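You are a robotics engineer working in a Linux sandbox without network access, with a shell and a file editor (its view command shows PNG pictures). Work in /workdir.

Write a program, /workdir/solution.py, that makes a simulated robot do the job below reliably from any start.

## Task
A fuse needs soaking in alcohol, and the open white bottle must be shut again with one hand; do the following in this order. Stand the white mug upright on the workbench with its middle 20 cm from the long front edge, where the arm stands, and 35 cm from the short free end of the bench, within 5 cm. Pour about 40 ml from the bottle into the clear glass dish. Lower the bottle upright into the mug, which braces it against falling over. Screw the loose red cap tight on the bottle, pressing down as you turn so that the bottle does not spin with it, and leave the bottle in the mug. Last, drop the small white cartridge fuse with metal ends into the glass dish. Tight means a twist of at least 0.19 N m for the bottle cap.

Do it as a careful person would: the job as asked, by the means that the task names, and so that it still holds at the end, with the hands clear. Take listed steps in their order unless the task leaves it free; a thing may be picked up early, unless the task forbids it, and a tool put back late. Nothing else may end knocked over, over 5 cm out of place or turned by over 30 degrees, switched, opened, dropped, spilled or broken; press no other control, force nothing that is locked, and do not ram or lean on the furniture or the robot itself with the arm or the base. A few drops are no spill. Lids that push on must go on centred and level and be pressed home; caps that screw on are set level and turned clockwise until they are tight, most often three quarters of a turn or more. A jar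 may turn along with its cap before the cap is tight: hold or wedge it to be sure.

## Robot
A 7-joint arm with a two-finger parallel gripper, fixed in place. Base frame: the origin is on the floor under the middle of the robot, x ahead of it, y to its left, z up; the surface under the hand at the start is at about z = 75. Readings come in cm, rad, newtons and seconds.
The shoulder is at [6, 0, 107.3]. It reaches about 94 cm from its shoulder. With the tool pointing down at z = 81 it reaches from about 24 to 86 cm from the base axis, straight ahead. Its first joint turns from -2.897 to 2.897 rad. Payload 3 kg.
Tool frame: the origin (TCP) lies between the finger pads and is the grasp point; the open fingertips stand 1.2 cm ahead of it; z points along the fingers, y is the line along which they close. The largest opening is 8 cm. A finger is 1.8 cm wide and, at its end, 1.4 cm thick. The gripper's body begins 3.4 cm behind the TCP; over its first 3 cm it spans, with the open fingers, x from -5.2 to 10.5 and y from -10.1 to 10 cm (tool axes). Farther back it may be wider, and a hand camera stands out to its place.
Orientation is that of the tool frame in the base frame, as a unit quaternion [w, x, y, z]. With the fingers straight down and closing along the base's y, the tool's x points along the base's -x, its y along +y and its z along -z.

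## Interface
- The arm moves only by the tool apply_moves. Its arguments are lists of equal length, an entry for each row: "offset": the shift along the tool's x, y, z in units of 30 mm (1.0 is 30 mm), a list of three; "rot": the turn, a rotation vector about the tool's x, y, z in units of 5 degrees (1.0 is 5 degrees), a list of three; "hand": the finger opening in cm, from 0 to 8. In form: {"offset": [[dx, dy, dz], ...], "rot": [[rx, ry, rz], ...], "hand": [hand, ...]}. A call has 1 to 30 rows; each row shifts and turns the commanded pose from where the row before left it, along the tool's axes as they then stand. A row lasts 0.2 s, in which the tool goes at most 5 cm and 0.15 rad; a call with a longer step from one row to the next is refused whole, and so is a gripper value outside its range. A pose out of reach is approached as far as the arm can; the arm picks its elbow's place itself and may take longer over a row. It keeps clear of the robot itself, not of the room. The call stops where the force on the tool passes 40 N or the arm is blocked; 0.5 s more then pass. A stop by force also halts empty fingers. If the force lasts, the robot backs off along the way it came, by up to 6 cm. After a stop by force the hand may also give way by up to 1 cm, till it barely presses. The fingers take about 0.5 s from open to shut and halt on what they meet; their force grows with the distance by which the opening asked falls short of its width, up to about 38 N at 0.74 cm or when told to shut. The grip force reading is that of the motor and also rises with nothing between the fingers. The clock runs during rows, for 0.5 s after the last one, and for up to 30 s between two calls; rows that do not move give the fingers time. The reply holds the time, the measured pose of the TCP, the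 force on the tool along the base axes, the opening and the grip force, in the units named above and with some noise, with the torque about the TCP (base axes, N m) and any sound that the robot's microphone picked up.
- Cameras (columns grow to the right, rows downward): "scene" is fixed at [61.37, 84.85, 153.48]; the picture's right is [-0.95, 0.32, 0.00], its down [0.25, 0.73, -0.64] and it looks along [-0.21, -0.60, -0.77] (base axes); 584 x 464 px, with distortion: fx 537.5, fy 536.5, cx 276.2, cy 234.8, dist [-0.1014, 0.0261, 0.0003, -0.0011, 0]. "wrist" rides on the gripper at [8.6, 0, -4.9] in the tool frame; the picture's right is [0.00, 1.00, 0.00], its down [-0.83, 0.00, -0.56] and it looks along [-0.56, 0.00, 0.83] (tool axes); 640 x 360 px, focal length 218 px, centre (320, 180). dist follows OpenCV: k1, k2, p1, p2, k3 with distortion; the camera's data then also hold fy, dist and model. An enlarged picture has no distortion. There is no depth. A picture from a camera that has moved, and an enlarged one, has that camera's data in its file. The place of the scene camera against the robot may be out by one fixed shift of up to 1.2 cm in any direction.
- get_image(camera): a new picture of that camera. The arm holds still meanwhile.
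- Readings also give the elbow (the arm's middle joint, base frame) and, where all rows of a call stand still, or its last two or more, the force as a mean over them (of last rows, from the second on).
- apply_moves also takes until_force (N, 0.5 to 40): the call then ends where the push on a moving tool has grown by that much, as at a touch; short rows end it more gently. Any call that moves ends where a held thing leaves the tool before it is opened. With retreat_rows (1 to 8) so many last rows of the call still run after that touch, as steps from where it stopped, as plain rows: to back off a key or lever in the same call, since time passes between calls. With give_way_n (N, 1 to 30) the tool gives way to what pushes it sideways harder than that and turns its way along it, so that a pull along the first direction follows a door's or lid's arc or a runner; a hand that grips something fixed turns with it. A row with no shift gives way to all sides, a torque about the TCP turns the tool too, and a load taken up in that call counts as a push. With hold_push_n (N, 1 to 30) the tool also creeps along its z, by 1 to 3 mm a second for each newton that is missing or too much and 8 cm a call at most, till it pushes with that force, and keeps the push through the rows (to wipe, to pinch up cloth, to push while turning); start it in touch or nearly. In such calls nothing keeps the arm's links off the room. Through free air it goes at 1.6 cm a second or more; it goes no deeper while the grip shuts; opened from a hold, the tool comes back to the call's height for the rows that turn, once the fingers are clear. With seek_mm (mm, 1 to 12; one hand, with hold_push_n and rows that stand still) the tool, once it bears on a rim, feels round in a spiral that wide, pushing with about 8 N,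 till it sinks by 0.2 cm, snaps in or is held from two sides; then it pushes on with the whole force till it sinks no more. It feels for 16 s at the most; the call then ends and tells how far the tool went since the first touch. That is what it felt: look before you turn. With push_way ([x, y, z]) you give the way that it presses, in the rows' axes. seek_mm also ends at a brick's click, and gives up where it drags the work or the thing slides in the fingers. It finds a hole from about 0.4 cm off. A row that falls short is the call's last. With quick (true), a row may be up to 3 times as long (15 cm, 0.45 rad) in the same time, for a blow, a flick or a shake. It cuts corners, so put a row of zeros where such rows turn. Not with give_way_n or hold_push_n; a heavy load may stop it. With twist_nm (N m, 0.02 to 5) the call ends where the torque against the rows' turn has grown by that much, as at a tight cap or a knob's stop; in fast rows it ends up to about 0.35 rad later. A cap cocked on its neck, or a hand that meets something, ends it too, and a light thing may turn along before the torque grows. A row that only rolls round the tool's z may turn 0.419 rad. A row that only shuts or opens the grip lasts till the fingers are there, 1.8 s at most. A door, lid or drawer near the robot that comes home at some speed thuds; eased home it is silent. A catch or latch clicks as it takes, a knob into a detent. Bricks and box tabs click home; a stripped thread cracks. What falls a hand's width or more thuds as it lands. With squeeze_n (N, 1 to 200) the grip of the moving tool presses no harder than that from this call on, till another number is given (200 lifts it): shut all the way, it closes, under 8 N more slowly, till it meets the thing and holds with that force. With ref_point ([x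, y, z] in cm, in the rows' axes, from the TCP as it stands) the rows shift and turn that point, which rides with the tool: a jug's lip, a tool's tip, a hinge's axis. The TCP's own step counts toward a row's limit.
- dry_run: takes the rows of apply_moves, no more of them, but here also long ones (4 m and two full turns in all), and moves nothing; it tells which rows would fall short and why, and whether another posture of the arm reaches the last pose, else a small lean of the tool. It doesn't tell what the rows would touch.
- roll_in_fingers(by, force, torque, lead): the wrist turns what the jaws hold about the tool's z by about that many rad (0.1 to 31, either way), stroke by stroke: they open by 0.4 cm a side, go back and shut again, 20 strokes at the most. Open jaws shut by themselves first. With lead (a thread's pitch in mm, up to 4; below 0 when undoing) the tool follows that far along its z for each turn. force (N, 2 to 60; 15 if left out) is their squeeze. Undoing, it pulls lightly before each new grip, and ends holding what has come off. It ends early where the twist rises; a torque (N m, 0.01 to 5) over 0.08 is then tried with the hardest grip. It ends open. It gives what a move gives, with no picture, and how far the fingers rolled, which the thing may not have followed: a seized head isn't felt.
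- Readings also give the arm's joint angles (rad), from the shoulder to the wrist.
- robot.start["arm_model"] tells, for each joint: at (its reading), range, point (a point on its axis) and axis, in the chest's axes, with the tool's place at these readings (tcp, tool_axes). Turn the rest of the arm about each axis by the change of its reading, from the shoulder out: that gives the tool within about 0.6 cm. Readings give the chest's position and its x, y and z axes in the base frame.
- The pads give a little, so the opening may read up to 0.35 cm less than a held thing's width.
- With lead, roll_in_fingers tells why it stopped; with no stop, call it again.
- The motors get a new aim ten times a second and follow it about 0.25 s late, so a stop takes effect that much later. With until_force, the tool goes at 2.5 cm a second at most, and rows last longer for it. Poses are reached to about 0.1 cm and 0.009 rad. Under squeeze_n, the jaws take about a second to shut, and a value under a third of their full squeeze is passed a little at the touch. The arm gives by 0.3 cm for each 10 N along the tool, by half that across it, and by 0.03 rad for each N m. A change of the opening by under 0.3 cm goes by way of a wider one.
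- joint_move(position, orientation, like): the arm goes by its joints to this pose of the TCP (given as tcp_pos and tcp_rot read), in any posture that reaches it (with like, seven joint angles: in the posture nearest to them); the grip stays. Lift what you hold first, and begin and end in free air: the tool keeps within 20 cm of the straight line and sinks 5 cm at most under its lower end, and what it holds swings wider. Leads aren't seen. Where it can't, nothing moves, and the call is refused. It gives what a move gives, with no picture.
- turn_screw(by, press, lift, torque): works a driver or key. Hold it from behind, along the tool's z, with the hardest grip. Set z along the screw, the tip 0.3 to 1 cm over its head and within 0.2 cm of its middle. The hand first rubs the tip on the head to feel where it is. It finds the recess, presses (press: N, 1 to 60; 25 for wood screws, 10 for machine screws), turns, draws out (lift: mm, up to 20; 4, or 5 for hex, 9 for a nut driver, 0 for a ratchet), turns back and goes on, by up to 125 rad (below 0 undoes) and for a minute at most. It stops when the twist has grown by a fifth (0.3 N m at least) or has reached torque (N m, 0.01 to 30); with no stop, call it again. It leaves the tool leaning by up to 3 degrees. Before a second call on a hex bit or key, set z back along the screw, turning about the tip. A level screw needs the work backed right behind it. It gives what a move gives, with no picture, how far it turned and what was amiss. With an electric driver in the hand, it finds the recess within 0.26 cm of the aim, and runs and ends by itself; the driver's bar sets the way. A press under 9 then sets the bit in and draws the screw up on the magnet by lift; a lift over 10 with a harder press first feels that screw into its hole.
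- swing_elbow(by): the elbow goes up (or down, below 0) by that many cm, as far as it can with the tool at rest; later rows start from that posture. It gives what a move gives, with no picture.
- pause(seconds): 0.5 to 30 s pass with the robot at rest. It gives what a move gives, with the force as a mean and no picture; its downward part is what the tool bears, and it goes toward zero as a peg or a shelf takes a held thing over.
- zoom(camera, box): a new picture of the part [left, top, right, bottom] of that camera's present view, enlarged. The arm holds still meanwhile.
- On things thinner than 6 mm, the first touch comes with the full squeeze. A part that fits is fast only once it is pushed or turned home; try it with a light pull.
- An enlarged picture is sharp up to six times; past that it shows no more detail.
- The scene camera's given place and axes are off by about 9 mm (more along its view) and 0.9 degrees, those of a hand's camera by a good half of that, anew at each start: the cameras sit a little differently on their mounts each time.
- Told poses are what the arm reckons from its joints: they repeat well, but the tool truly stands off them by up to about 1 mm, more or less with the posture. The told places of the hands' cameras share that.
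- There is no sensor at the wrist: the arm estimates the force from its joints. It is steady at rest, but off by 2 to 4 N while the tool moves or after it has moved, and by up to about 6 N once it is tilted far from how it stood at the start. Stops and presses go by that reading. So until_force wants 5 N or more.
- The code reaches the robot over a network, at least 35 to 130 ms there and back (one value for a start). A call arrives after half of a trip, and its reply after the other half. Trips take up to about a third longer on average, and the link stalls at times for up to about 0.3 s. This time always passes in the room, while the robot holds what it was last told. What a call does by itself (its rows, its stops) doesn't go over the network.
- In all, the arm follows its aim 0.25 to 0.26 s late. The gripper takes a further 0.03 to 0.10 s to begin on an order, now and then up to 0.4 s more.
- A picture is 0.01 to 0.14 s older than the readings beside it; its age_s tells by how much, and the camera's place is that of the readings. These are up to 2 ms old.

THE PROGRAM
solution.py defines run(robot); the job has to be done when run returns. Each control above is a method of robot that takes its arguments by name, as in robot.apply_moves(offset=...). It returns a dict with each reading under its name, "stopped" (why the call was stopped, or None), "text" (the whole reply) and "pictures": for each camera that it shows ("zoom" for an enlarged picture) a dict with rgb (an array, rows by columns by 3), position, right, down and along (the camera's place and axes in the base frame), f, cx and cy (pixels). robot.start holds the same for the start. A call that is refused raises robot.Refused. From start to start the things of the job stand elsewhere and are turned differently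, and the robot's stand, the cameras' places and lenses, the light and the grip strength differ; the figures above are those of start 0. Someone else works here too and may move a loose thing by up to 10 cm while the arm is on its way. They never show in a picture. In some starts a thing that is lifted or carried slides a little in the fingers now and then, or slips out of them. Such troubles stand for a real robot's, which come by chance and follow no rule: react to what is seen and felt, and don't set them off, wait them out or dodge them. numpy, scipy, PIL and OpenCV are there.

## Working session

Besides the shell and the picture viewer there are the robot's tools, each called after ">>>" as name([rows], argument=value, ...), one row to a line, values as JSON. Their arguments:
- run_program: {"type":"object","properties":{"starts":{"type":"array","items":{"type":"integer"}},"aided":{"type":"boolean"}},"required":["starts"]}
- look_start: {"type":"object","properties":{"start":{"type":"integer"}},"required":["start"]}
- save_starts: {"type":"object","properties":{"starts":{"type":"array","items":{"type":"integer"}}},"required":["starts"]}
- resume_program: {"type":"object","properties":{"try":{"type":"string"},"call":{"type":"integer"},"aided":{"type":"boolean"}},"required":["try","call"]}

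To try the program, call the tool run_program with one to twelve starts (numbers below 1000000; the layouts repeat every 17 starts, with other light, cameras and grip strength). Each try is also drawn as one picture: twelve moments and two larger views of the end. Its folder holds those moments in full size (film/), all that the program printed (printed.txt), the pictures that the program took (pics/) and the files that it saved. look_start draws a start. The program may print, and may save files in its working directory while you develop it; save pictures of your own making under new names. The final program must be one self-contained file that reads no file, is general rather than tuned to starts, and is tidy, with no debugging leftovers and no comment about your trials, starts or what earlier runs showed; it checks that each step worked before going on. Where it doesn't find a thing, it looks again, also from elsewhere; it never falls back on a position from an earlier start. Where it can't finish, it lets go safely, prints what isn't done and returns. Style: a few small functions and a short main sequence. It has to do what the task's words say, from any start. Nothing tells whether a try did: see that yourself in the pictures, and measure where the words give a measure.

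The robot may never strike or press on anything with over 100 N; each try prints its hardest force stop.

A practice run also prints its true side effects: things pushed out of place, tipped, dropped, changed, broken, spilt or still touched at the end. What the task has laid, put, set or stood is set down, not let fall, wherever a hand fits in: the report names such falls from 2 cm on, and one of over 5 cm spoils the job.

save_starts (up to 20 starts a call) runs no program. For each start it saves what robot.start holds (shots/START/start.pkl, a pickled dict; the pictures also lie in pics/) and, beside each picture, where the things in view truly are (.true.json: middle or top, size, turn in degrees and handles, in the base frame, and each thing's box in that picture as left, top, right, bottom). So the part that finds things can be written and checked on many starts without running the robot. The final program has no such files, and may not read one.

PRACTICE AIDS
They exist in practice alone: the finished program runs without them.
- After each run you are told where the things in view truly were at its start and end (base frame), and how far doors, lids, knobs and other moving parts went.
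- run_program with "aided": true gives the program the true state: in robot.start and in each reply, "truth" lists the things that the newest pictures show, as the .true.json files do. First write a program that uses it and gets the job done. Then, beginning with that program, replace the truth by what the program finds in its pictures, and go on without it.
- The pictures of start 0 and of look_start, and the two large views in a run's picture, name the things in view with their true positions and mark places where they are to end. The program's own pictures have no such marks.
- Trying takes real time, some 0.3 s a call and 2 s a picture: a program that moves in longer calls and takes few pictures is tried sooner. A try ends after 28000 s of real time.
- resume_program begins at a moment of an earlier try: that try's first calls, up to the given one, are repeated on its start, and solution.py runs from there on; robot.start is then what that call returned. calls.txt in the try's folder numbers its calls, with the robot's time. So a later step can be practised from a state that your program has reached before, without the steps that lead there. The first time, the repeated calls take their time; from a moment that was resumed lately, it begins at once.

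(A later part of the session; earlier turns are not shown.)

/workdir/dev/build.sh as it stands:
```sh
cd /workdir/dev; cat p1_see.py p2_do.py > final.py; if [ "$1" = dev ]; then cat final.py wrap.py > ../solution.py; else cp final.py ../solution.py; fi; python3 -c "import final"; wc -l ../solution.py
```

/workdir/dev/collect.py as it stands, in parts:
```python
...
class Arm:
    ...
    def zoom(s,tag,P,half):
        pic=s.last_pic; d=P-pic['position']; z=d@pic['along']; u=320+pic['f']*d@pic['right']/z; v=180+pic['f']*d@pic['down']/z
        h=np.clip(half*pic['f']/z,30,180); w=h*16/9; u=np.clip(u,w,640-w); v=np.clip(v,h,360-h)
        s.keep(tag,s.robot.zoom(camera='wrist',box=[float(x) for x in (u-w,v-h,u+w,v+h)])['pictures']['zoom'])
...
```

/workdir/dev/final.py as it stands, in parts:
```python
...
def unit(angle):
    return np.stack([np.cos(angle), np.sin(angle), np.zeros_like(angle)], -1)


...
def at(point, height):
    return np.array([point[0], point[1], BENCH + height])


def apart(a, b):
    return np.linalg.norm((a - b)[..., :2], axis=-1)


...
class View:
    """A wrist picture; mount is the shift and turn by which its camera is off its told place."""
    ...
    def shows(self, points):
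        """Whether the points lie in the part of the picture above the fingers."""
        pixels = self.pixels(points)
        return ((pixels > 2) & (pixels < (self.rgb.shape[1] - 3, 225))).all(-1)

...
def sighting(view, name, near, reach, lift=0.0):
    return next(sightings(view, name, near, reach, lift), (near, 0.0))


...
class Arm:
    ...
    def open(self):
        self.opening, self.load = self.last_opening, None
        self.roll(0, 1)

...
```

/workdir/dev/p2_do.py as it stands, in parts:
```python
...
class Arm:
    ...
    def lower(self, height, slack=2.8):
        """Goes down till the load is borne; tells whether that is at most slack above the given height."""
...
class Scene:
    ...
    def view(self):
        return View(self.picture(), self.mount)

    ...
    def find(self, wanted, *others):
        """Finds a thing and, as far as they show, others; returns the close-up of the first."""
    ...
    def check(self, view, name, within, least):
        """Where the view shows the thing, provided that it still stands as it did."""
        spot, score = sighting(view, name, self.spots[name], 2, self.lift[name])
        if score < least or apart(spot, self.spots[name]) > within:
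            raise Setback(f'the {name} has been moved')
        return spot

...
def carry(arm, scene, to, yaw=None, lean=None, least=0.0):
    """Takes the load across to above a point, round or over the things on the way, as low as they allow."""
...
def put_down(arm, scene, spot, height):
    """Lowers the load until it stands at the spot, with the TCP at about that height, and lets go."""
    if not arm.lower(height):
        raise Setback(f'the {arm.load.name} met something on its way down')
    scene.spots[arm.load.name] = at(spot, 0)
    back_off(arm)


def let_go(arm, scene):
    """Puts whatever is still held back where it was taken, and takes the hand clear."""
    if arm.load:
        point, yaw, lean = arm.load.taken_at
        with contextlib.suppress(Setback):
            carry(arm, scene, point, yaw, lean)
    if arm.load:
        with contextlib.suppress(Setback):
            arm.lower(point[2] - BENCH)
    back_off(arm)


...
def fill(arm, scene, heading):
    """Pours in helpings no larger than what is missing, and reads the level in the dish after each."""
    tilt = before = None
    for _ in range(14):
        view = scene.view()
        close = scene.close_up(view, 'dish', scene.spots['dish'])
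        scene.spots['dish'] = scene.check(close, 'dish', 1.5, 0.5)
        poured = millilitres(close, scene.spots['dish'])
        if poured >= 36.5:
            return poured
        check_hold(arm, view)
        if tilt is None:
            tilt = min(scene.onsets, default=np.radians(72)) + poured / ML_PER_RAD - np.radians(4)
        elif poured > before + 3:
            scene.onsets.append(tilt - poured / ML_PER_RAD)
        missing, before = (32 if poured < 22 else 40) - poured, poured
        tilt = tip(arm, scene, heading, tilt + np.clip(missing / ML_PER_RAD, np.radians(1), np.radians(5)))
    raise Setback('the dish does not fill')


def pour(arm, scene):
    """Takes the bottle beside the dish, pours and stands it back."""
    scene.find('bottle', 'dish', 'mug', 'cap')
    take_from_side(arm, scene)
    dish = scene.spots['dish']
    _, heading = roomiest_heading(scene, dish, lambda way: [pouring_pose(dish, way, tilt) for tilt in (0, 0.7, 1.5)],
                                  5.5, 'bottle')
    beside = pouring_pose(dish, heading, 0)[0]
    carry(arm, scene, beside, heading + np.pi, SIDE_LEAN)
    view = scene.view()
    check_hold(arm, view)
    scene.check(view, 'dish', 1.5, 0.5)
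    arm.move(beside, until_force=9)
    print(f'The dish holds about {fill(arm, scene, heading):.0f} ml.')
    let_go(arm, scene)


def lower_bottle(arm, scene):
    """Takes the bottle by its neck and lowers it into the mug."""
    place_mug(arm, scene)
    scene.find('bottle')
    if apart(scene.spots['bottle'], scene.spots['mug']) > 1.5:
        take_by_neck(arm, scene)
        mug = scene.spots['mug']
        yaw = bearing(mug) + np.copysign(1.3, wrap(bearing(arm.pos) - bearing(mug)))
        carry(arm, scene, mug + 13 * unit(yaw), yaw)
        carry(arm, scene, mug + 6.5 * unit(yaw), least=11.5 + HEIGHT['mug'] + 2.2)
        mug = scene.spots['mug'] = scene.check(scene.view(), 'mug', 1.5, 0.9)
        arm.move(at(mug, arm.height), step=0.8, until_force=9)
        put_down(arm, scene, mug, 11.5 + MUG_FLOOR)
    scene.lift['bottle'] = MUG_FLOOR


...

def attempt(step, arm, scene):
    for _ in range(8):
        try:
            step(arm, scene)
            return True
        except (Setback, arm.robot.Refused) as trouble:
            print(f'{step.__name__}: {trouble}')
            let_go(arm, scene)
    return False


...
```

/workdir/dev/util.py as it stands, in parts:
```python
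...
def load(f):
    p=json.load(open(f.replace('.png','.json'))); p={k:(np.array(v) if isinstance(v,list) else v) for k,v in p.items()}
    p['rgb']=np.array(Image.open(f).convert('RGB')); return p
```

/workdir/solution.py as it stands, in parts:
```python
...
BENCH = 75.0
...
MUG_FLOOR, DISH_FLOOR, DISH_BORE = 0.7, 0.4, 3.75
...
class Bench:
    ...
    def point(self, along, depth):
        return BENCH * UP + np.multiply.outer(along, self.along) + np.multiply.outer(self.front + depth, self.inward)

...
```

```bash
cd /workdir; ls -lt dev | head -80; ls runs | awk -F_ '{print $1}' | uniq -c
```

```text
total 564
-rw-r--r-- 1 agent agent   342 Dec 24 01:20 rise.py
-rw-r--r-- 1 agent agent 43729 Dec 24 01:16 sol_025.py
-rw-r--r-- 1 agent agent 40452 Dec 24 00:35 final.py
-rw-r--r-- 1 agent agent   767 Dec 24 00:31 probe.py
-rw-r--r-- 1 agent agent 26515 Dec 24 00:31 p2_do.py
-rw-r--r-- 1 agent agent 13937 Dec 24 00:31 p1_see.py
-rw-r--r-- 1 agent agent  2936 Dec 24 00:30 t14.py
-rw-r--r-- 1 agent agent  1082 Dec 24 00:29 t12.py
-rw-r--r-- 1 agent agent 39719 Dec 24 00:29 final_023.py
-rw-r--r-- 1 agent agent   679 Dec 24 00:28 t13.py
-rw-r--r-- 1 agent agent  3277 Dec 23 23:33 wrap.py
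-rw-r--r-- 1 agent agent 39576 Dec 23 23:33 final_022.py
-rw-r--r-- 1 agent agent  2610 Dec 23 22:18 t11.py
-rw-r--r-- 1 agent agent  1216 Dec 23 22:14 t10.py
-rw-r--r-- 1 agent agent 38895 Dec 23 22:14 old_final.py
-rw-r--r-- 1 agent agent  1556 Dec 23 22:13 t9.py
-rw-r--r-- 1 agent agent   904 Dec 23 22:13 t8.py
-rw-r--r-- 1 agent agent  2121 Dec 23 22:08 t7.py
-rw-r--r-- 1 agent agent   762 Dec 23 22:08 mk.py
-rw-r--r-- 1 agent agent  1052 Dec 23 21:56 t6.py
-rw-r--r-- 1 agent agent  1166 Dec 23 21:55 sl2.py
-rw-r--r-- 1 agent agent   987 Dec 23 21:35 tw.py
-rw-r--r-- 1 agent agent 42121 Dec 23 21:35 sol_021.py
-rw-r--r-- 1 agent agent   678 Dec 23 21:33 t5.py
-rw-r--r-- 1 agent agent  1123 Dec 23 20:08 sm.py
-rw-r--r-- 1 agent agent 40348 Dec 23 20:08 sol_016.py
-rw-r--r-- 1 agent agent   908 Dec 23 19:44 t4.py
-rw-r--r-- 1 agent agent 40227 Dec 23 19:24 sol_014.py
-rw-r--r-- 1 agent agent   376 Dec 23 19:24 lg.py
-rw-r--r-- 1 agent agent  1294 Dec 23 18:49 t3.py
-rw-r--r-- 1 agent agent   200 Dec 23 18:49 build.sh
-rw-r--r-- 1 agent agent   559 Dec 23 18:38 lev3.py
-rw-r--r-- 1 agent agent   963 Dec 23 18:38 lev2.py
-rw-r--r-- 1 agent agent   364 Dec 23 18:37 t1.py
-rw-r--r-- 1 agent agent  1433 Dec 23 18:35 lev.py
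-rw-r--r-- 1 agent agent   864 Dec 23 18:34 capl.py
-rw-r--r-- 1 agent agent  1824 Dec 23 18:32 t2.py
-rw-r--r-- 1 agent agent  1993 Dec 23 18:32 det.py
-rw-r--r-- 1 agent agent  1955 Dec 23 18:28 vis.py
-rw-r--r-- 1 agent agent  1109 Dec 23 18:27 mounts.pkl
-rw-r--r-- 1 agent agent  2151 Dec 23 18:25 cal.py
-rw-r--r-- 1 agent agent   564 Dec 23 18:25 data.py
-rw-r--r-- 1 agent agent   216 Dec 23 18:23 sw.py
-rw-r--r-- 1 agent agent   980 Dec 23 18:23 slide.py
-rw-r--r-- 1 agent agent 11454 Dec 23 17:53 collect.py
-rw-r--r-- 1 agent agent   357 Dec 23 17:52 show.py
-rw-r--r-- 1 agent agent   606 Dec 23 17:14 log.py
-rw-r--r-- 1 agent agent  1128 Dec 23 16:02 arm2.py
-rw-r--r-- 1 agent agent  1163 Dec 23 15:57 ov.py
-rw-r--r-- 1 agent agent   269 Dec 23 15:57 util.py
-rw-r--r-- 1 agent agent  1269 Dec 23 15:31 feas.py
-rw-r--r-- 1 agent agent  3601 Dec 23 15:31 lib.py
-rw-r--r-- 1 agent agent  1194 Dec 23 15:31 kin.py
-rw-r--r-- 1 agent agent   664 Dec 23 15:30 mont.py
-rw-r--r-- 1 agent agent  2407 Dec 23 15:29 base.py
      1 002
      1 003
      1 004
      1 005
      1 006
      1 007
      1 008
      1 009
      2 010
      1 011
      1 012
     10 013
      2 014
      1 015
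      6 016
      1 017
      1 018
      1 019
      6 020
      7 021
      8 022
     10 023
      6 024
     10 025
```

```bash
cd /workdir; cat dev/probe.py; for r in 005 006 007 008 009 010 011 012 015 017 018 019; do for d in runs/${r}_*; do echo "== $d"; wc -l $d/printed.txt $d/calls.txt | head -2; done; done
```

```text
def _run(robot):
    arm=Arm(robot); scene=Scene(arm); attempt(survey,arm,scene)
    for along in (0,30,-25):
        view=View(scene.look_down(scene.bench.point(along,16)),scene.mount)
        for name in RADIUS:
            for spot,score in itertools.islice(sightings(view,name,at(arm.pos,0),35,0,lambda p: abs(scene.bench.depth(p)-20)<21),5 if name=='fuse' else 3):
                if score>0.45 and view.shows(at(spot,HEIGHT[name])):
                    s2,z=_sighting(scene.close_up(view,name,spot),name,spot,1.5)
                    t=_true(name)
                    _log('PROBE',name,'true' if t is not None and apart(t,s2)<1.5 else 'false','%.2f %.2f'%(score,z),'%.0f %.0f'%(s2@scene.bench.along-scene.goal@scene.bench.along,scene.bench.depth(s2)),robot.n)
== runs/005_start0
  15 runs/005_start0/printed.txt
 101 runs/005_start0/calls.txt
== runs/006_start0
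  46 runs/006_start0/printed.txt
 138 runs/006_start0/calls.txt
== runs/007_start0
  43 runs/007_start0/printed.txt
 137 runs/007_start0/calls.txt
== runs/008_start0
  21 runs/008_start0/printed.txt
 156 runs/008_start0/calls.txt
== runs/009_start0
  41 runs/009_start0/printed.txt
 214 runs/009_start0/calls.txt
== runs/010_start12
 2354 runs/010_start12/printed.txt
  182 runs/010_start12/calls.txt
== runs/010_start2
 2341 runs/010_start2/printed.txt
  165 runs/010_start2/calls.txt
== runs/011_start12
  26 runs/011_start12/printed.txt
 223 runs/011_start12/calls.txt
== runs/012_start12
   7 runs/012_start12/printed.txt
 272 runs/012_start12/calls.txt
== runs/015_start0
  17 runs/015_start0/printed.txt
 230 runs/015_start0/calls.txt
== runs/017_start1
  18 runs/017_start1/printed.txt
 291 runs/017_start1/calls.txt
== runs/018_start1
  13 runs/018_start1/printed.txt
 206 runs/018_start1/calls.txt
== runs/019_start1
   7 runs/019_start1/printed.txt
 227 runs/019_start1/calls.txt
```

```bash
cd /workdir/dev; export OMP_NUM_THREADS=1 OPENBLAS_NUM_THREADS=1; cat > t15.py <<'E'
import pickle,glob,numpy as np
from final import *
for f in sorted(glob.glob('../runs/025*/data.pkl')):
    D=pickle.load(open(f,'rb')); o=[]
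    for p in D['pics']:
        if p['tag'].startswith(('set_cap','tighten_cap')) and 'close_in' not in p['tag'] and 'carry' not in p['tag'] and 'pick_up' not in p['tag']:
            t=p['T']['mug']; m=np.array(t['centre'],float)-1.9*unit(np.radians(t['yaw'])); b=np.array(p['T']['alcohol bottle']['centre'],float)
            v=View(p['pic'],D['mount'])
            if v.shows(at(m,9.4)):
                s,z=sighting(v,'mug',at(m,0),1.5); s2,z2=sighting(v,'bottle',at(b,0),1.5,0)
                o.append('%s%s m%.2f/%.2f b%.2f/%.2f'%(p['tag'][0],'z' if 'close_up' in p['tag'] else 'w',z,apart(s,m),z2,apart(s2,b)))
    print(f.split('/')[2],*o[:7],sep=' | ')
E
python3 t15.py
```

```text
025_start41 | sw m1.55/0.20 b1.27/0.24 | sz m1.54/0.25 b1.27/0.22 | sw m1.05/0.21 b1.25/0.95 | sw m1.50/0.25 b1.28/0.43 | sz m1.49/0.23 b1.21/0.40 | tw m1.33/0.16 b0.16/0.83 | tz m1.37/0.18 b0.15/0.83
025_start47 | sw m1.45/0.07 b1.27/0.41 | sz m1.47/0.09 b1.29/0.39 | sw m1.20/0.12 b1.28/0.80 | sw m1.48/0.13 b1.27/0.52 | sz m1.47/0.11 b1.25/0.50 | tw m1.01/0.10 b0.18/0.83 | tz m0.99/0.14 b0.15/1.03
025_start51 | sw m1.59/0.13 b1.24/0.41 | sz m1.51/0.22 b1.28/0.39 | sw m1.25/0.23 b1.27/0.97 | sw m1.45/0.23 b1.27/0.50 | sz m1.47/0.25 b1.26/0.46 | tw m1.17/0.19 b0.15/0.79 | tz m1.09/0.12 b0.15/0.86
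025_start53 | sw m1.57/0.10 b1.21/0.33 | sz m1.53/0.09 b1.29/0.31 | sw m1.28/0.23 b1.28/0.84 | sw m1.53/0.09 b1.27/0.46 | sz m1.53/0.10 b1.26/0.45 | tw m1.26/0.09 b0.16/0.66 | tz m1.19/0.08 b0.15/0.81
025_start54 | sw m1.62/0.14 b1.25/0.19 | sz m1.63/0.16 b1.30/0.21 | sw m1.26/0.22 b1.26/1.05 | sw m1.54/0.13 b1.28/0.50 | sz m1.50/0.23 b1.27/0.47 | tw m1.38/0.04 b0.15/0.79 | tz m1.43/0.09 b0.14/0.76
025_start55 | sw m1.60/0.24 b1.29/0.32 | sz m1.58/0.28 b1.30/0.30 | sw m1.27/0.26 b1.28/0.84 | sw m1.47/0.31 b1.29/0.52 | sz m1.48/0.28 b1.25/0.50 | tw m1.41/0.23 b0.16/0.83 | tz m1.40/0.26 b0.15/0.80
025_start57 | sw m0.97/0.75 b1.25/0.31 | sz m1.54/0.10 b1.29/0.26 | sw m0.89/0.15 b1.25/0.80 | sw m1.49/0.05 b1.25/0.42 | sz m1.49/0.11 b1.25/0.40 | tw m1.26/0.09 b0.16/0.78 | tz m1.19/0.06 b0.15/0.86
025_start60 | sw m1.04/1.16 b1.27/0.33 | sz m1.53/0.07 b1.28/0.34 | sw m1.23/0.17 b1.28/0.49 | sw m1.50/0.11 b1.28/0.58 | sz m1.48/0.08 b1.26/0.47 | tw m1.36/0.08 b0.16/0.74 | tz m1.33/0.10 b0.15/0.72
025_start61 | sw m1.54/0.06 b1.25/0.37 | sz m1.49/0.04 b1.29/0.37 | sw m0.97/0.15 b1.28/0.87 | sw m1.52/0.08 b1.28/0.34 | sz m1.49/0.12 b1.26/0.33 | tw m1.15/0.04 b0.16/0.82 | tz m1.06/0.06 b0.14/0.87
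025_start63 | sw m1.50/0.05 b1.27/0.53 | sz m1.49/0.05 b1.29/0.52 | sw m1.17/0.15 b1.26/0.95 | sw m1.56/0.08 b1.27/0.44 | sz m1.55/0.11 b1.25/0.42 | tw m1.05/0.06 b0.19/0.79 | tz m1.01/0.08 b0.16/0.82
```

```bash
cd /workdir; cat runs/0{13,14,16,20,21,22,23,24,25}*/printed.txt | grep -v -E "holds|All done" | cut -c1-80 | sort | uniq -c | sort -rn | head -30
```

```text
     26 pour: the bottle slid in the fingers
     12 place_mug: the mug has been moved
     10 UNLOAD
     10 TURN 9
     10 TURN 8
     10 TURN 7
     10 TURN 6
     10 TURN 5
     10 TURN 4
     10 TURN 3
     10 TURN 2
     10 TURN 19
     10 TURN 18
     10 TURN 17
     10 TURN 16
     10 TURN 15
     10 TURN 14
     10 TURN 13
     10 TURN 12
     10 TURN 11
     10 TURN 10
     10 TURN 1
     10 TURN 0
     10 POUR
     10 MUG
     10 LOWER
     10 FUSE
     10 CAP
     10                                                                                 
      8 pour: the bottle is not to be seen
```

```bash
cd /workdir; for f in runs/0{14,16,20,21,22,23,24,25}*/printed.txt; do grep -E "^(survey|place_mug|pour|lower_bottle|set_cap|tighten_cap|drop_fuse):" $f | cut -c1-70 | sort | uniq -c | sed "s|^ *|$(echo $f | cut -d/ -f2) |"; done
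```

```text
014_start0 1 drop_fuse: the fuse has been moved
014_start0 2 pour: the bottle slid in the fingers
014_start0 4 set_cap: the cap met something on its way down
014_start13 4 place_mug: the mug has been moved
014_start13 6 pour: the bottle slid in the fingers
016_start10 1 lower_bottle: it slipped in the fingers
016_start15 3 lower_bottle: the mug has been moved
020_start15 1 place_mug: the mug has been moved
020_start15 1 tighten_cap: the cap does not get tight
020_start16 1 pour: it slipped in the fingers
020_start16 1 pour: the arm did not get there: stopped in row 1: the force on the to
020_start16 1 pour: the bottle slid in the fingers
020_start2 1 place_mug: the mug has been moved
020_start2 1 pour: the bottle slid in the fingers
020_start4 1 lower_bottle: it slipped in the fingers
020_start6 1 place_mug: the mug has been moved
020_start8 1 tighten_cap: the cap does not get tight
021_start16 1 lower_bottle: the bottle slipped out of the fingers
021_start16 1 pour: the bottle slipped out of the fingers
021_start6 8 drop_fuse: the arm did not get there: out of reach
021_start7 1 place_mug: the mug met something on its way down
021_start7 8 pour: the bottle is not to be seen
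021_start9 1 place_mug: the mug has been moved
022_start24 1 pour: the bottle slipped out of the fingers
022_start34 1 pour: the bottle slid in the fingers
022_start38 1 place_mug: the mug has been moved
022_start6 1 place_mug: the mug has been moved
022_start7 1 pour: the bottle slid in the fingers
023_start41 5 drop_fuse: the fingers shut to 0.0 cm instead of 0.58
023_start41 3 drop_fuse: the fingers shut to 0.04 cm instead of 0.58
023_start41 1 pour: the bottle slid in the fingers
023_start41 1 pour: the bottle slipped out of the fingers
023_start43 1 lower_bottle: the bottle slipped out of the fingers
023_start45 1 place_mug: the mug has been moved
023_start47 8 pour: the bottle slid in the fingers
023_start48 1 pour: the bottle slid in the fingers
023_start49 1 pour: the bottle slipped out of the fingers
025_start41 2 lower_bottle: the bottle slipped out of the fingers
025_start41 1 pour: the bottle slipped out of the fingers
025_start53 3 pour: the bottle slid in the fingers
025_start57 1 place_mug: the mug has been moved
025_start60 1 pour: the bottle slid in the fingers
025_start60 1 pour: the bottle slipped out of the fingers
025_start63 1 pour: the bottle slipped out of the fingers
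```

```bash
cd /workdir/dev; python3 - <<'E'
s=open('p2_do.py').read()
def rep(a,b):
    global s
    assert s.count(a)==1,a
    s=s.replace(a,b)
rep("(32 if poured < 22 else 40)","(32 if poured < 22 else 39.5)")
rep("""        with contextlib.suppress(Setback):
            carry(arm, scene, point, yaw, lean)
    if arm.load:
        with contextlib.suppress(Setback):
            arm.lower(point[2] - BENCH)
""","""        with contextlib.suppress(Setback, arm.robot.Refused):
            carry(arm, scene, point, yaw, lean)
    if arm.load:
        with contextlib.suppress(Setback, arm.robot.Refused):
            arm.lower(point[2] - BENCH)
""")
rep("""    scene.find('bottle', 'dish', 'mug', 'cap')
""","""    scene.find('dish')
    scene.find('bottle', 'mug', 'cap')
""")
rep("""        put_down(arm, scene, mug, 11.5 + MUG_FLOOR)
""","""        put_down(arm, scene, mug, 11.5 + MUG_FLOOR)
        scene.check(scene.view(), 'bottle', 1.5, 0.9)
""")
rep("""def attempt(step, arm, scene):
""","""def attempt(step, arm, scene):
    \"\"\"Runs a step, and after a setback puts things down and runs it again; tells whether it got done.\"\"\"
""")
open('p2_do.py','w').write(s)
E
sh build.sh; awk 'length>120{print FILENAME": "FNR": "length}' ../solution.py; python3 -m pyflakes ../solution.py 2>&1 | head; for n in $(grep -oE "^(def|class) \w+|^    def \w+" ../solution.py | awk '{print $2}') $(grep -oE "\b[A-Z][A-Z_]{2,}\b" ../solution.py | sort -u); do c=$(grep -cw $n ../solution.py); [ $c -lt 2 ] && echo unused $n; done; cp ../solution.py final_026.py
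```

```text
864 ../solution.py
python3.13: No module named pyflakes
unused INTER_LINEAR
unused MORPH_BLACKHAT
```

>>> run_program(starts=[102,103,104,105,106,107,108,109,110])

```text
start 102: the program ran to its end; ended at 351 s after 238 calls; force stops 0; side effects: none; picture: runs/026_start102/film.png
truly, at the start (base frame, cm): mug middle [68.0, 27.9, 79.7], turned -56.0 degrees; workbench top top [80.6, 45.3, 75.0], turned -135.0 degrees; alcohol bottle middle [49.3, 50.4, 80.9], turned -127.0 degrees; glass dish middle [52.3, 31.5, 76.6], turned -153.0 degrees; cartridge fuse middle [31.8, 48.8, 75.3], turned -135.0 degrees
truly, at the end (base frame, cm): mug middle [28.9, 66.2, 79.7], turned -56.0 degrees; workbench top top [80.6, 45.3, 75.0], turned -135.0 degrees; alcohol bottle middle [27.9, 67.8, 81.6], turned 136.0 degrees; glass dish middle [52.3, 31.5, 76.6], turned -153.0 degrees; solder wire dispenser middle [64.5, 46.6, 75.8], turned 47.0 degrees; sensor board middle [70.7, 52.3, 75.6], turned -51.0 degrees; controller board middle [61.5, 61.5, 75.8], turned -38.0 degrees; soldering iron cord middle [85.5, 37.7, 75.7]; soldering iron middle [86.0, 52.2, 79.4], turned -45.0 degrees
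truly, parts that move: fume extractor switch turns from -12 (shut) to 12 (open) degrees: -12 at the start, -12 to -12 on the way, -12 at the end; extractor rotor turns from 0 (shut) to 360 (open) degrees: 0 at the start, 0 to 0 on the way, 0 at the end; temperature knob turns from 0 (shut) to 240 (open) degrees: 0 at the start, 0 to 0 on the way, 0 at the end
The dish holds about 41 ml.
All done.

start 103: the program ran to its end; ended at 376 s after 252 calls; force stops 0; side effects: none; picture: runs/026_start103/film.png
truly, at the start (base frame, cm): mug middle [63.0, 20.9, 79.7], turned 89.0 degrees; workbench top top [80.6, 38.2, 75.0], turned -135.0 degrees; alcohol bottle middle [50.1, 42.7, 80.9], turned -179.0 degrees; glass dish middle [39.8, 37.4, 76.6], turned -118.0 degrees; cartridge fuse middle [31.8, 41.7, 75.3], turned -135.0 degrees
truly, at the end (base frame, cm): mug middle [29.0, 60.3, 79.7], turned 89.0 degrees; workbench top top [80.6, 38.2, 75.0], turned -135.0 degrees; alcohol bottle middle [28.7, 58.5, 81.6], turned 80.0 degrees; glass dish middle [39.8, 37.4, 76.6], turned -118.0 degrees; solder wire dispenser middle [64.6, 39.5, 75.8], turned 47.0 degrees; controller board middle [61.5, 54.5, 75.8], turned -38.0 degrees; sensor board middle [70.7, 45.3, 75.6], turned -51.0 degrees; cross screwdriver middle [49.8, 69.0, 76.5], turned -130.0 degrees; antistatic brush middle [60.9, 69.5, 75.6], turned -127.0 degrees
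truly, parts that move: fume extractor switch turns from -12 (shut) to 12 (open) degrees: -12 at the start, -12 to -12 on the way, -12 at the end; extractor rotor turns from 0 (shut) to 360 (open) degrees: 0 at the start, 0 to 0 on the way, 0 at the end; temperature knob turns from 0 (shut) to 240 (open) degrees: 0 at the start, 0 to 0 on the way, 0 at the end; soldering station switch turns from -12 (shut) to 12 (open) degrees: -12 at the start, -12 to -12 on the way, -12 at the end
place_mug: the mug has been moved
The dish holds about 42 ml.
All done.

start 104: the program ran to its end; ended at 352 s after 242 calls; force stops 0; side effects: none; picture: runs/026_start104/film.png
truly, at the start (base frame, cm): mug middle [53.7, -25.8, 79.7], turned -73.0 degrees; workbench top top [89.0, -25.0, 75.0], turned 180.0 degrees; alcohol bottle middle [74.2, 3.3, 80.9], turned 56.0 degrees; glass dish middle [69.3, -12.2, 76.6], turned -145.0 degrees; cartridge fuse middle [57.0, 12.0, 75.3], turned 180.0 degrees; bottle cap middle [57.0, -5.0, 75.7], turned 180.0 degrees
truly, at the end (base frame, cm): mug middle [67.6, 26.8, 79.7], turned -71.0 degrees; workbench top top [89.0, -25.0, 75.0], turned 180.0 degrees; alcohol bottle middle [66.9, 28.3, 81.6], turned -43.0 degrees; glass dish middle [69.3, -12.2, 76.6], turned -145.0 degrees; solder wire dispenser middle [78.6, -12.8, 75.8], turned 2.0 degrees; sensor board middle [87.0, -13.0, 75.6], turned -96.0 degrees; controller board middle [87.0, 0.0, 75.8], turned -83.0 degrees; soldering iron middle [97.7, -24.0, 79.4], turned -90.0 degrees; soldering iron cord middle [87.1, -33.8, 75.7]; extractor rotor middle [102.8, -12.0, 81.5], turned to 0.0 degrees (shut 0.0, open 360.0); fume extractor middle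 [103.5, -12.0, 82.4], turned -90.0 degrees; soldering iron stand middle [100.5, -24.0, 77.9], turned 180.0 degrees; bottle cap middle [66.9, 28.3, 87.1], turned -75.0 degrees; antistatic brush middle [97.2, 11.0, 75.6], turned -172.0 degrees; cross screwdriver middle [89.0, 18.5, 76.5], turned -175.0 degrees
truly, parts that move: fume extractor switch turns from -12 (shut) to 12 (open) degrees: -12 at the start, -12 to -12 on the way, -12 at the end; extractor rotor turns from 0 (shut) to 360 (open) degrees: 0 at the start, 0 to 0 on the way, 0 at the end
The dish holds about 41 ml.
All done.

start 105: the program ran to its end; ended at 345 s after 237 calls; force stops 0; side effects: none; picture: runs/026_start105/film.png
truly, at the start (base frame, cm): mug middle [54.7, 16.7, 79.7], turned -44.0 degrees; workbench top top [80.6, 38.2, 75.0], turned -135.0 degrees; alcohol bottle middle [50.3, 45.9, 80.9], turned -27.0 degrees; glass dish middle [54.0, 34.9, 76.6], turned 160.0 degrees; cartridge fuse middle [31.8, 41.7, 75.3], turned -135.0 degrees; bottle cap middle [43.8, 29.7, 75.7], turned -135.0 degrees
truly, at the end (base frame, cm): mug middle [29.5, 59.4, 79.7], turned -44.0 degrees; workbench top top [80.6, 38.2, 75.0], turned -135.0 degrees; alcohol bottle middle [27.9, 60.6, 81.6], turned -126.0 degrees; glass dish middle [54.0, 34.9, 76.6], turned 160.0 degrees; solder wire dispenser middle [64.6, 39.5, 75.8], turned 47.0 degrees; sensor board middle [70.7, 45.3, 75.6], turned -51.0 degrees; controller board middle [61.5, 54.5, 75.8], turned -38.0 degrees; fume extractor switch middle [82.4, 52.3, 88.3], turned to -12.0 degrees (shut -12.0, open 12.0); soldering iron middle [86.0, 45.1, 79.4], turned -45.0 degrees; bottle cap middle [27.9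, 60.6, 87.1], turned 2.0 degrees; extractor rotor middle [81.2, 57.2, 81.5], turned to 0.0 degrees (shut 0.0, open 360.0); fume extractor middle [81.7, 57.6, 82.4], turned -45.0 degrees; soldering iron cord middle [85.5, 30.7, 75.7]; antistatic brush middle [60.9, 69.5, 75.6], turned -127.0 degrees; cross screwdriver middle [49.8, 69.0, 76.5], turned -130.0 degrees; soldering iron stand middle [88.0, 47.0, 77.9], turned -135.0 degrees
truly, parts that move: fume extractor switch turns from -12 (shut) to 12 (open) degrees: -12 at the start, -12 to -12 on the way, -12 at the end; extractor rotor turns from 0 (shut) to 360 (open) degrees: 0 at the start, 0 to 0 on the way, 0 at the end
The dish holds about 37 ml.
All done.

start 106: the program ran to its end; ended at 391 s after 274 calls; force stops 0; side effects: none; picture: runs/026_start106/film.png
truly, at the start (base frame, cm): mug middle [58.4, 12.1, 79.7], turned -37.0 degrees; workbench top top [80.6, 38.2, 75.0], turned -135.0 degrees; alcohol bottle middle [43.3, 50.6, 80.9], turned -84.0 degrees; glass dish middle [47.7, 19.8, 76.6], turned 63.0 degrees; cartridge fuse middle [31.8, 41.7, 75.3], turned -135.0 degrees; bottle cap middle [43.8, 29.7, 75.7], turned -135.0 degrees
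truly, at the end (base frame, cm): mug middle [29.3, 59.5, 79.7], turned -37.0 degrees; workbench top top [80.6, 38.2, 75.0], turned -135.0 degrees; alcohol bottle middle [27.8, 60.3, 81.6], turned -177.0 degrees; glass dish middle [47.7, 19.8, 76.6], turned 63.0 degrees; solder wire dispenser middle [64.6, 39.5, 75.8], turned 47.0 degrees; sensor board middle [70.7, 45.3, 75.6], turned -51.0 degrees
truly, parts that move: fume extractor switch turns from -12 (shut) to 12 (open) degrees: -12 at the start, -12 to -12 on the way, -12 at the end; extractor rotor turns from 0 (shut) to 360 (open) degrees: 0 at the start, 0 to 0 on the way, 0 at the end
place_mug: the mug has been moved
The dish holds about 40 ml.
All done.

start 107: the program ran to its end; ended at 386 s after 249 calls; force stops 0; side effects: none; picture: runs/026_start107/film.png
truly, at the start (base frame, cm): mug middle [64.9, 28.3, 79.7], turned 97.0 degrees; workbench top top [80.6, 45.3, 75.0], turned -135.0 degrees; alcohol bottle middle [53.4, 56.4, 80.9], turned -28.0 degrees; glass dish middle [45.3, 48.0, 76.6], turned -115.0 degrees; cartridge fuse middle [31.8, 48.8, 75.3], turned -135.0 degrees; bottle cap middle [43.8, 36.8, 75.7], turned -135.0 degrees
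truly, at the end (base frame, cm): mug middle [29.5, 67.4, 79.7], turned 91.0 degrees; alcohol bottle middle [29.3, 65.5, 81.6], turned -118.0 degrees; glass dish middle [45.3, 48.0, 76.6], turned -115.0 degrees; bottle cap middle [29.3, 65.5, 87.1], turned -64.0 degrees; solder wire dispenser middle [64.6, 46.5, 75.8], turned 47.0 degrees; controller board middle [61.5, 61.5, 75.8], turned -38.0 degrees; sensor board middle [70.7, 52.3, 75.6], turned -51.0 degrees; cross screwdriver middle [49.9, 76.0, 76.5], turned -130.0 degrees; antistatic brush middle [60.9, 76.5, 75.6], turned -127.0 degrees; fume extractor switch middle [82.5, 59.4, 88.3], turned to -12.0 degrees (shut -12.0, open 12.0); fume extractor middle [81.7, 64.7, 82.4], turned -45.0 degrees
truly, parts that move: fume extractor switch turns from -12 (shut) to 12 (open) degrees: -12 at the start, -12 to -12 on the way, -12 at the end; extractor rotor turns from 0 (shut) to 360 (open) degrees: 0 at the start, 0 to 0 on the way, 0 at the end; temperature knob turns from 0 (shut) to 240 (open) degrees: 0 at the start, 0 to 0 on the way, 0 at the end; soldering station switch turns from -12 (shut) to 12 (open) degrees: -12 at the start, -12 to -12 on the way, -12 at the end
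The dish holds about 47 ml.
All done.

start 108: the program ran to its end; ended at 412 s after 279 calls; force stops 0; side effects: none; picture: runs/026_start108/film.png
truly, at the start (base frame, cm): mug middle [54.6, -19.4, 79.7], turned 93.0 degrees; workbench top top [89.0, -25.0, 75.0], turned -180.0 degrees; alcohol bottle middle [64.8, 15.2, 80.9], turned 27.0 degrees; glass dish middle [70.3, -7.8, 76.6], turned -7.0 degrees; cartridge fuse middle [57.0, 12.0, 75.3], turned 180.0 degrees
truly, at the end (base frame, cm): mug middle [67.3, 27.8, 79.7], turned 91.0 degrees; workbench top top [89.0, -25.0, 75.0], turned -180.0 degrees; alcohol bottle middle [67.2, 25.8, 81.6], turned 68.0 degrees; glass dish middle [70.3, -7.8, 76.6], turned -7.0 degrees; solder wire dispenser middle [78.6, -12.7, 75.8], turned 2.0 degrees; sensor board middle [87.0, -13.0, 75.6], turned -96.0 degrees; controller board middle [87.0, 0.0, 75.8], turned -83.0 degrees; fume extractor switch middle [100.3, -16.3, 88.3], turned to -12.0 degrees (shut -12.0, open 12.0); bottle cap middle [67.2, 25.8, 87.1], turned -41.0 degrees; soldering iron middle [97.8, -23.9, 79.4], turned -90.0 degrees; extractor rotor middle [102.8, -12.0, 81.5], turned to 0.0 degrees (shut 0.0, open 360.0); fume extractor middle [103.5, -12.0, 82.4], turned -90.0 degrees; soldering iron cord middle [87.1, -33.8, 75.7]; antistatic brush middle [97.2, 11.0, 75.6], turned -172.0 degrees; cross screwdriver middle [89.0, 18.5, 76.5], turned -175.0 degrees; soldering iron stand middle [100.5, -24.0, 77.9], turned 180.0 degrees
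truly, parts that move: fume extractor switch turns from -12 (shut) to 12 (open) degrees: -12 at the start, -12 to -12 on the way, -12 at the end; extractor rotor turns from 0 (shut) to 360 (open) degrees: 0 at the start, 0 to 0 on the way, 0 at the end
The dish holds about 43 ml.
set_cap: the cap slipped out of the fingers
All done.

start 109: the program ran to its end; ended at 386 s after 258 calls; force stops 0; side effects: none; picture: runs/026_start109/film.png
truly, at the start (base frame, cm): mug middle [58.9, 19.9, 79.7], turned -79.0 degrees; workbench top top [77.1, 41.7, 75.0], turned -135.0 degrees; alcohol bottle middle [38.4, 49.6, 80.9], turned 175.0 degrees; glass dish middle [49.0, 39.5, 76.6], turned -14.0 degrees; cartridge fuse middle [28.3, 45.3, 75.3], turned -135.0 degrees
truly, at the end (base frame, cm): mug middle [25.3, 62.7, 79.7], turned -80.0 degrees; workbench top top [77.1, 41.7, 75.0], turned -135.0 degrees; alcohol bottle middle [24.9, 64.6, 81.6], turned 79.0 degrees; glass dish middle [49.0, 39.5, 76.6], turned -14.0 degrees; solder wire dispenser middle [61.0, 43.0, 75.8], turned 47.0 degrees; controller board middle [58.0, 58.0, 75.8], turned -38.0 degrees; sensor board middle [67.2, 48.8, 75.6], turned -51.0 degrees; fume extractor switch middle [78.9, 55.9, 88.3], turned to -12.0 degrees (shut -12.0, open 12.0); bottle cap middle [24.9, 64.6, 87.1], turned -28.0 degrees; soldering iron middle [82.5, 48.7, 79.4], turned -45.0 degrees; extractor rotor middle [77.6, 60.7, 81.5], turned to 0.0 degrees (shut 0.0, open 360.0); fume extractor middle [78.1, 61.2, 82.4], turned -45.0 degrees; soldering iron cord middle [82.0, 34.2, 75.7]; cross screwdriver middle [46.3, 72.5, 76.5], turned -130.0 degrees; antistatic brush middle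 [57.4, 73.0, 75.6], turned -127.0 degrees; soldering iron stand middle [84.5, 50.6, 77.9], turned -135.0 degrees
truly, parts that move: fume extractor switch turns from -12 (shut) to 12 (open) degrees: -12 at the start, -12 to -12 on the way, -12 at the end; extractor rotor turns from 0 (shut) to 360 (open) degrees: 0 at the start, 0 to 0 on the way, 0 at the end
The dish holds about 42 ml.
All done.

start 110: the program ran to its end; ended at 353 s after 240 calls; force stops 0; side effects: none; picture: runs/026_start110/film.png
truly, at the start (base frame, cm): mug middle [58.4, 19.7, 79.7], turned -121.0 degrees; workbench top top [80.6, 45.3, 75.0], turned -135.0 degrees; alcohol bottle middle [43.8, 48.4, 80.9], turned 175.0 degrees; glass dish middle [55.7, 43.4, 76.6], turned 55.0 degrees; cartridge fuse middle [31.8, 48.8, 75.3], turned -135.0 degrees; bottle cap middle [43.8, 36.8, 75.7], turned -135.0 degrees; solder wire dispenser middle [64.6, 46.5, 75.8], turned 47.0 degrees
truly, at the end (base frame, cm): mug middle [28.2, 66.0, 79.7], turned -124.0 degrees; alcohol bottle middle [28.7, 67.2, 81.6], turned 77.0 degrees; glass dish middle [55.7, 43.4, 76.6], turned 54.0 degrees; solder wire dispenser middle [64.6, 46.5, 75.8], turned 47.0 degrees; sensor board middle [70.7, 52.3, 75.6], turned -51.0 degrees; controller board middle [61.5, 61.5, 75.8], turned -38.0 degrees; extractor rotor middle [81.2, 64.2, 81.5], turned to 0.0 degrees (shut 0.0, open 360.0); fume extractor middle [81.7, 64.7, 82.4], turned -45.0 degrees; bottle cap middle [28.7, 67.2, 87.1], turned -31.0 degrees; antistatic brush middle [60.9, 76.5, 75.6], turned -127.0 degrees; cross screwdriver middle [49.9, 76.0, 76.5], turned -130.0 degrees
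truly, parts that move: fume extractor switch turns from -12 (shut) to 12 (open) degrees: -12 at the start, -12 to -12 on the way, -12 at the end; extractor rotor turns from 0 (shut) to 360 (open) degrees: 0 at the start, 0 to 0 on the way, 0 at the end
The dish holds about 40 ml.
All done.
```

```bash
cd /workdir; cmp solution.py dev/final_026.py && echo same; ls runs | grep 026; ls runs/026_start107 runs/026_start107/film; ls runs/026_start107/pics | tail -8; tail -12 runs/026_start107/calls.txt | cut -c1-200
```

```text
same
026_start102
026_start103
026_start104
026_start105
026_start106
026_start107
026_start108
026_start109
026_start110
runs/026_start107:
calls.txt
film
film.png
pics
printed.txt
solution.py

runs/026_start107/film:
00_0s.png
01_19s.png
02_44s.png
03_65s.png
04_84s.png
05_118s.png
06_149s.png
07_191s.png
08_226s.png
09_270s.png
10_335s.png
11_386s.png
277_wrist.json
277_wrist.png
279_wrist.json
279_wrist.png
283_wrist.json
283_wrist.png
284_zoom.json
284_zoom.png
238 374.7 s apply_moves
239 374.7 s get_image
240 376.6 s apply_moves
241 376.6 s get_image
242 378.8 s apply_moves
243 378.9 s get_image
244 382.2 s apply_moves
245 383.2 s apply_moves
246 384.4 s apply_moves
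247 384.5 s get_image
248 384.6 s zoom
249 386.4 s apply_moves
```

View /workdir/runs/026_start107/film.png

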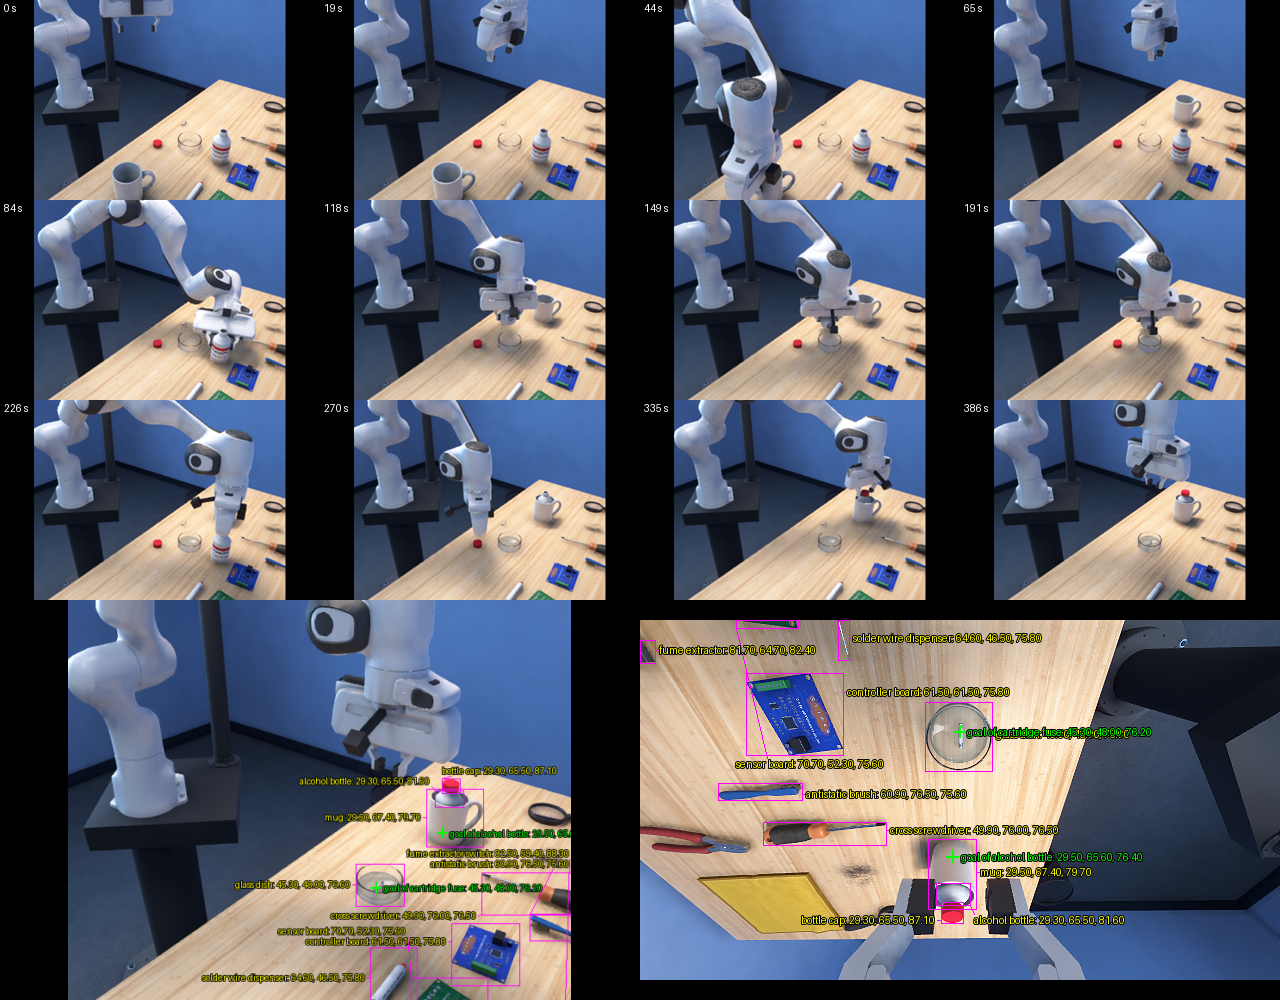

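```bash
cd /workdir; cat dev/mont.py; cat runs/026_start107/pics/284_zoom.json | head -c 600; echo; ls runs/026_start107/pics | grep png | tr '\n' ' '; grep -n pause runs/026_start10*/calls.txt runs/026_start110/calls.txt | awk -F: '{print $1}' | uniq -c; cat runs/026_start108/printed.txt
```

```text
import sys, numpy as np
from PIL import Image, ImageDraw
def mont(files,out,cols=3,w=640,h=360):
    rows=(len(files)+cols-1)//cols
    M=Image.new('RGB',(cols*w,rows*h))
    for i,f in enumerate(files):
        im=Image.open(f).convert('RGB') if isinstance(f,str) else Image.fromarray(f)
        s=min(w/im.width,h/im.height); im=im.resize((int(im.width*s),int(im.height*s)),Image.LANCZOS)
        if isinstance(f,str): ImageDraw.Draw(im).text((3,3),f.split('/')[-1],fill=(255,0,255))
        M.paste(im,((i%cols)*w,(i//cols)*h))
    M.save(out)
if __name__=='__main__':
    mont(sys.argv[4:],sys.argv[1],int(sys.argv[2]),int(sys.argv[3]),int(sys.argv[3])*9//16)
{"position": [51.37, 41.91, 90.07], "right": [-0.7075, -0.7067, -0.0021], "down": [-0.5842, 0.5832, 0.5644], "along": [-0.3976, 0.4005, -0.8255], "f": 766.4, "cx": 321.2, "cy": 215.6, "age_s": 0.025}
000_scene.png 000_wrist.png 002_wrist.png 004_wrist.png 007_wrist.png 009_wrist.png 012_wrist.png 014_wrist.png 015_zoom.png 017_zoom.png 018_zoom.png 019_zoom.png 020_zoom.png 021_zoom.png 024_wrist.png 025_zoom.png 027_wrist.png 028_zoom.png 031_wrist.png 032_zoom.png 037_wrist.png 038_zoom.png 040_wrist.png 042_wrist.png 046_wrist.png 048_wrist.png 055_wrist.png 058_wrist.png 059_zoom.png 062_wrist.png 063_zoom.png 064_zoom.png 065_zoom.png 071_wrist.png 072_zoom.png 074_wrist.png 076_wrist.png 080_wrist.png 082_wrist.png 085_wrist.png 087_wrist.png 088_zoom.png 091_wrist.png 097_wrist.png 098_zoom.png 101_wrist.png 107_wrist.png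 108_zoom.png 111_wrist.png 117_wrist.png 118_zoom.png 121_wrist.png 127_wrist.png 128_zoom.png 131_wrist.png 137_wrist.png 138_zoom.png 140_wrist.png 149_wrist.png 150_zoom.png 152_wrist.png 153_zoom.png 157_wrist.png 158_zoom.png 160_wrist.png 163_wrist.png 166_wrist.png 168_wrist.png 171_wrist.png 174_wrist.png 181_wrist.png 184_wrist.png 185_zoom.png 187_wrist.png 188_zoom.png 189_zoom.png 194_wrist.png 195_zoom.png 197_wrist.png 199_wrist.png 202_wrist.png 204_wrist.png 206_wrist.png 207_zoom.png 215_wrist.png 216_zoom.png 220_wrist.png 221_zoom.png 224_wrist.png 226_wrist.png 260_wrist.png 261_zoom.png 262_zoom.png 266_wrist.png 267_zoom.png 269_wrist.png 271_wrist.png 275_wrist.png 277_wrist.png 279_wrist.png 283_wrist.png 284_zoom.png       4 runs/026_start102/calls.txt
      4 runs/026_start103/calls.txt
      4 runs/026_start104/calls.txt
      4 runs/026_start105/calls.txt
      4 runs/026_start106/calls.txt
      5 runs/026_start107/calls.txt
      4 runs/026_start108/calls.txt
      4 runs/026_start109/calls.txt
      4 runs/026_start110/calls.txt
The dish holds about 43 ml.
set_cap: the cap slipped out of the fingers
All done.
```

```bash
cd /workdir; cat > dev/ends.py <<'E'
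import sys,glob
from PIL import Image,ImageDraw
ds=sorted(glob.glob(f'runs/{sys.argv[1]}'))
W,H=426,240
im=Image.new('RGB',(W*4,H*((len(ds)+1)//2)))
for i,d in enumerate(ds):
    z=Image.open(sorted(glob.glob(d+'/pics/*zoom.png'))[-1]).convert('RGB').resize((W,H))
    f=Image.open(sorted(glob.glob(d+'/film/*.png'))[-1]).convert('RGB'); f=f.resize((int(H*f.width/f.height),H))
    x,y=(i%2)*2*W,(i//2)*H
    im.paste(z,(x,y)); im.paste(f,(x+W,y)); ImageDraw.Draw(im).text((x+4,y+4),d[5:],fill='blue')
im.save('dev/ends.png')
E
python3 dev/ends.py '026*'
```

```text
(no output)
```

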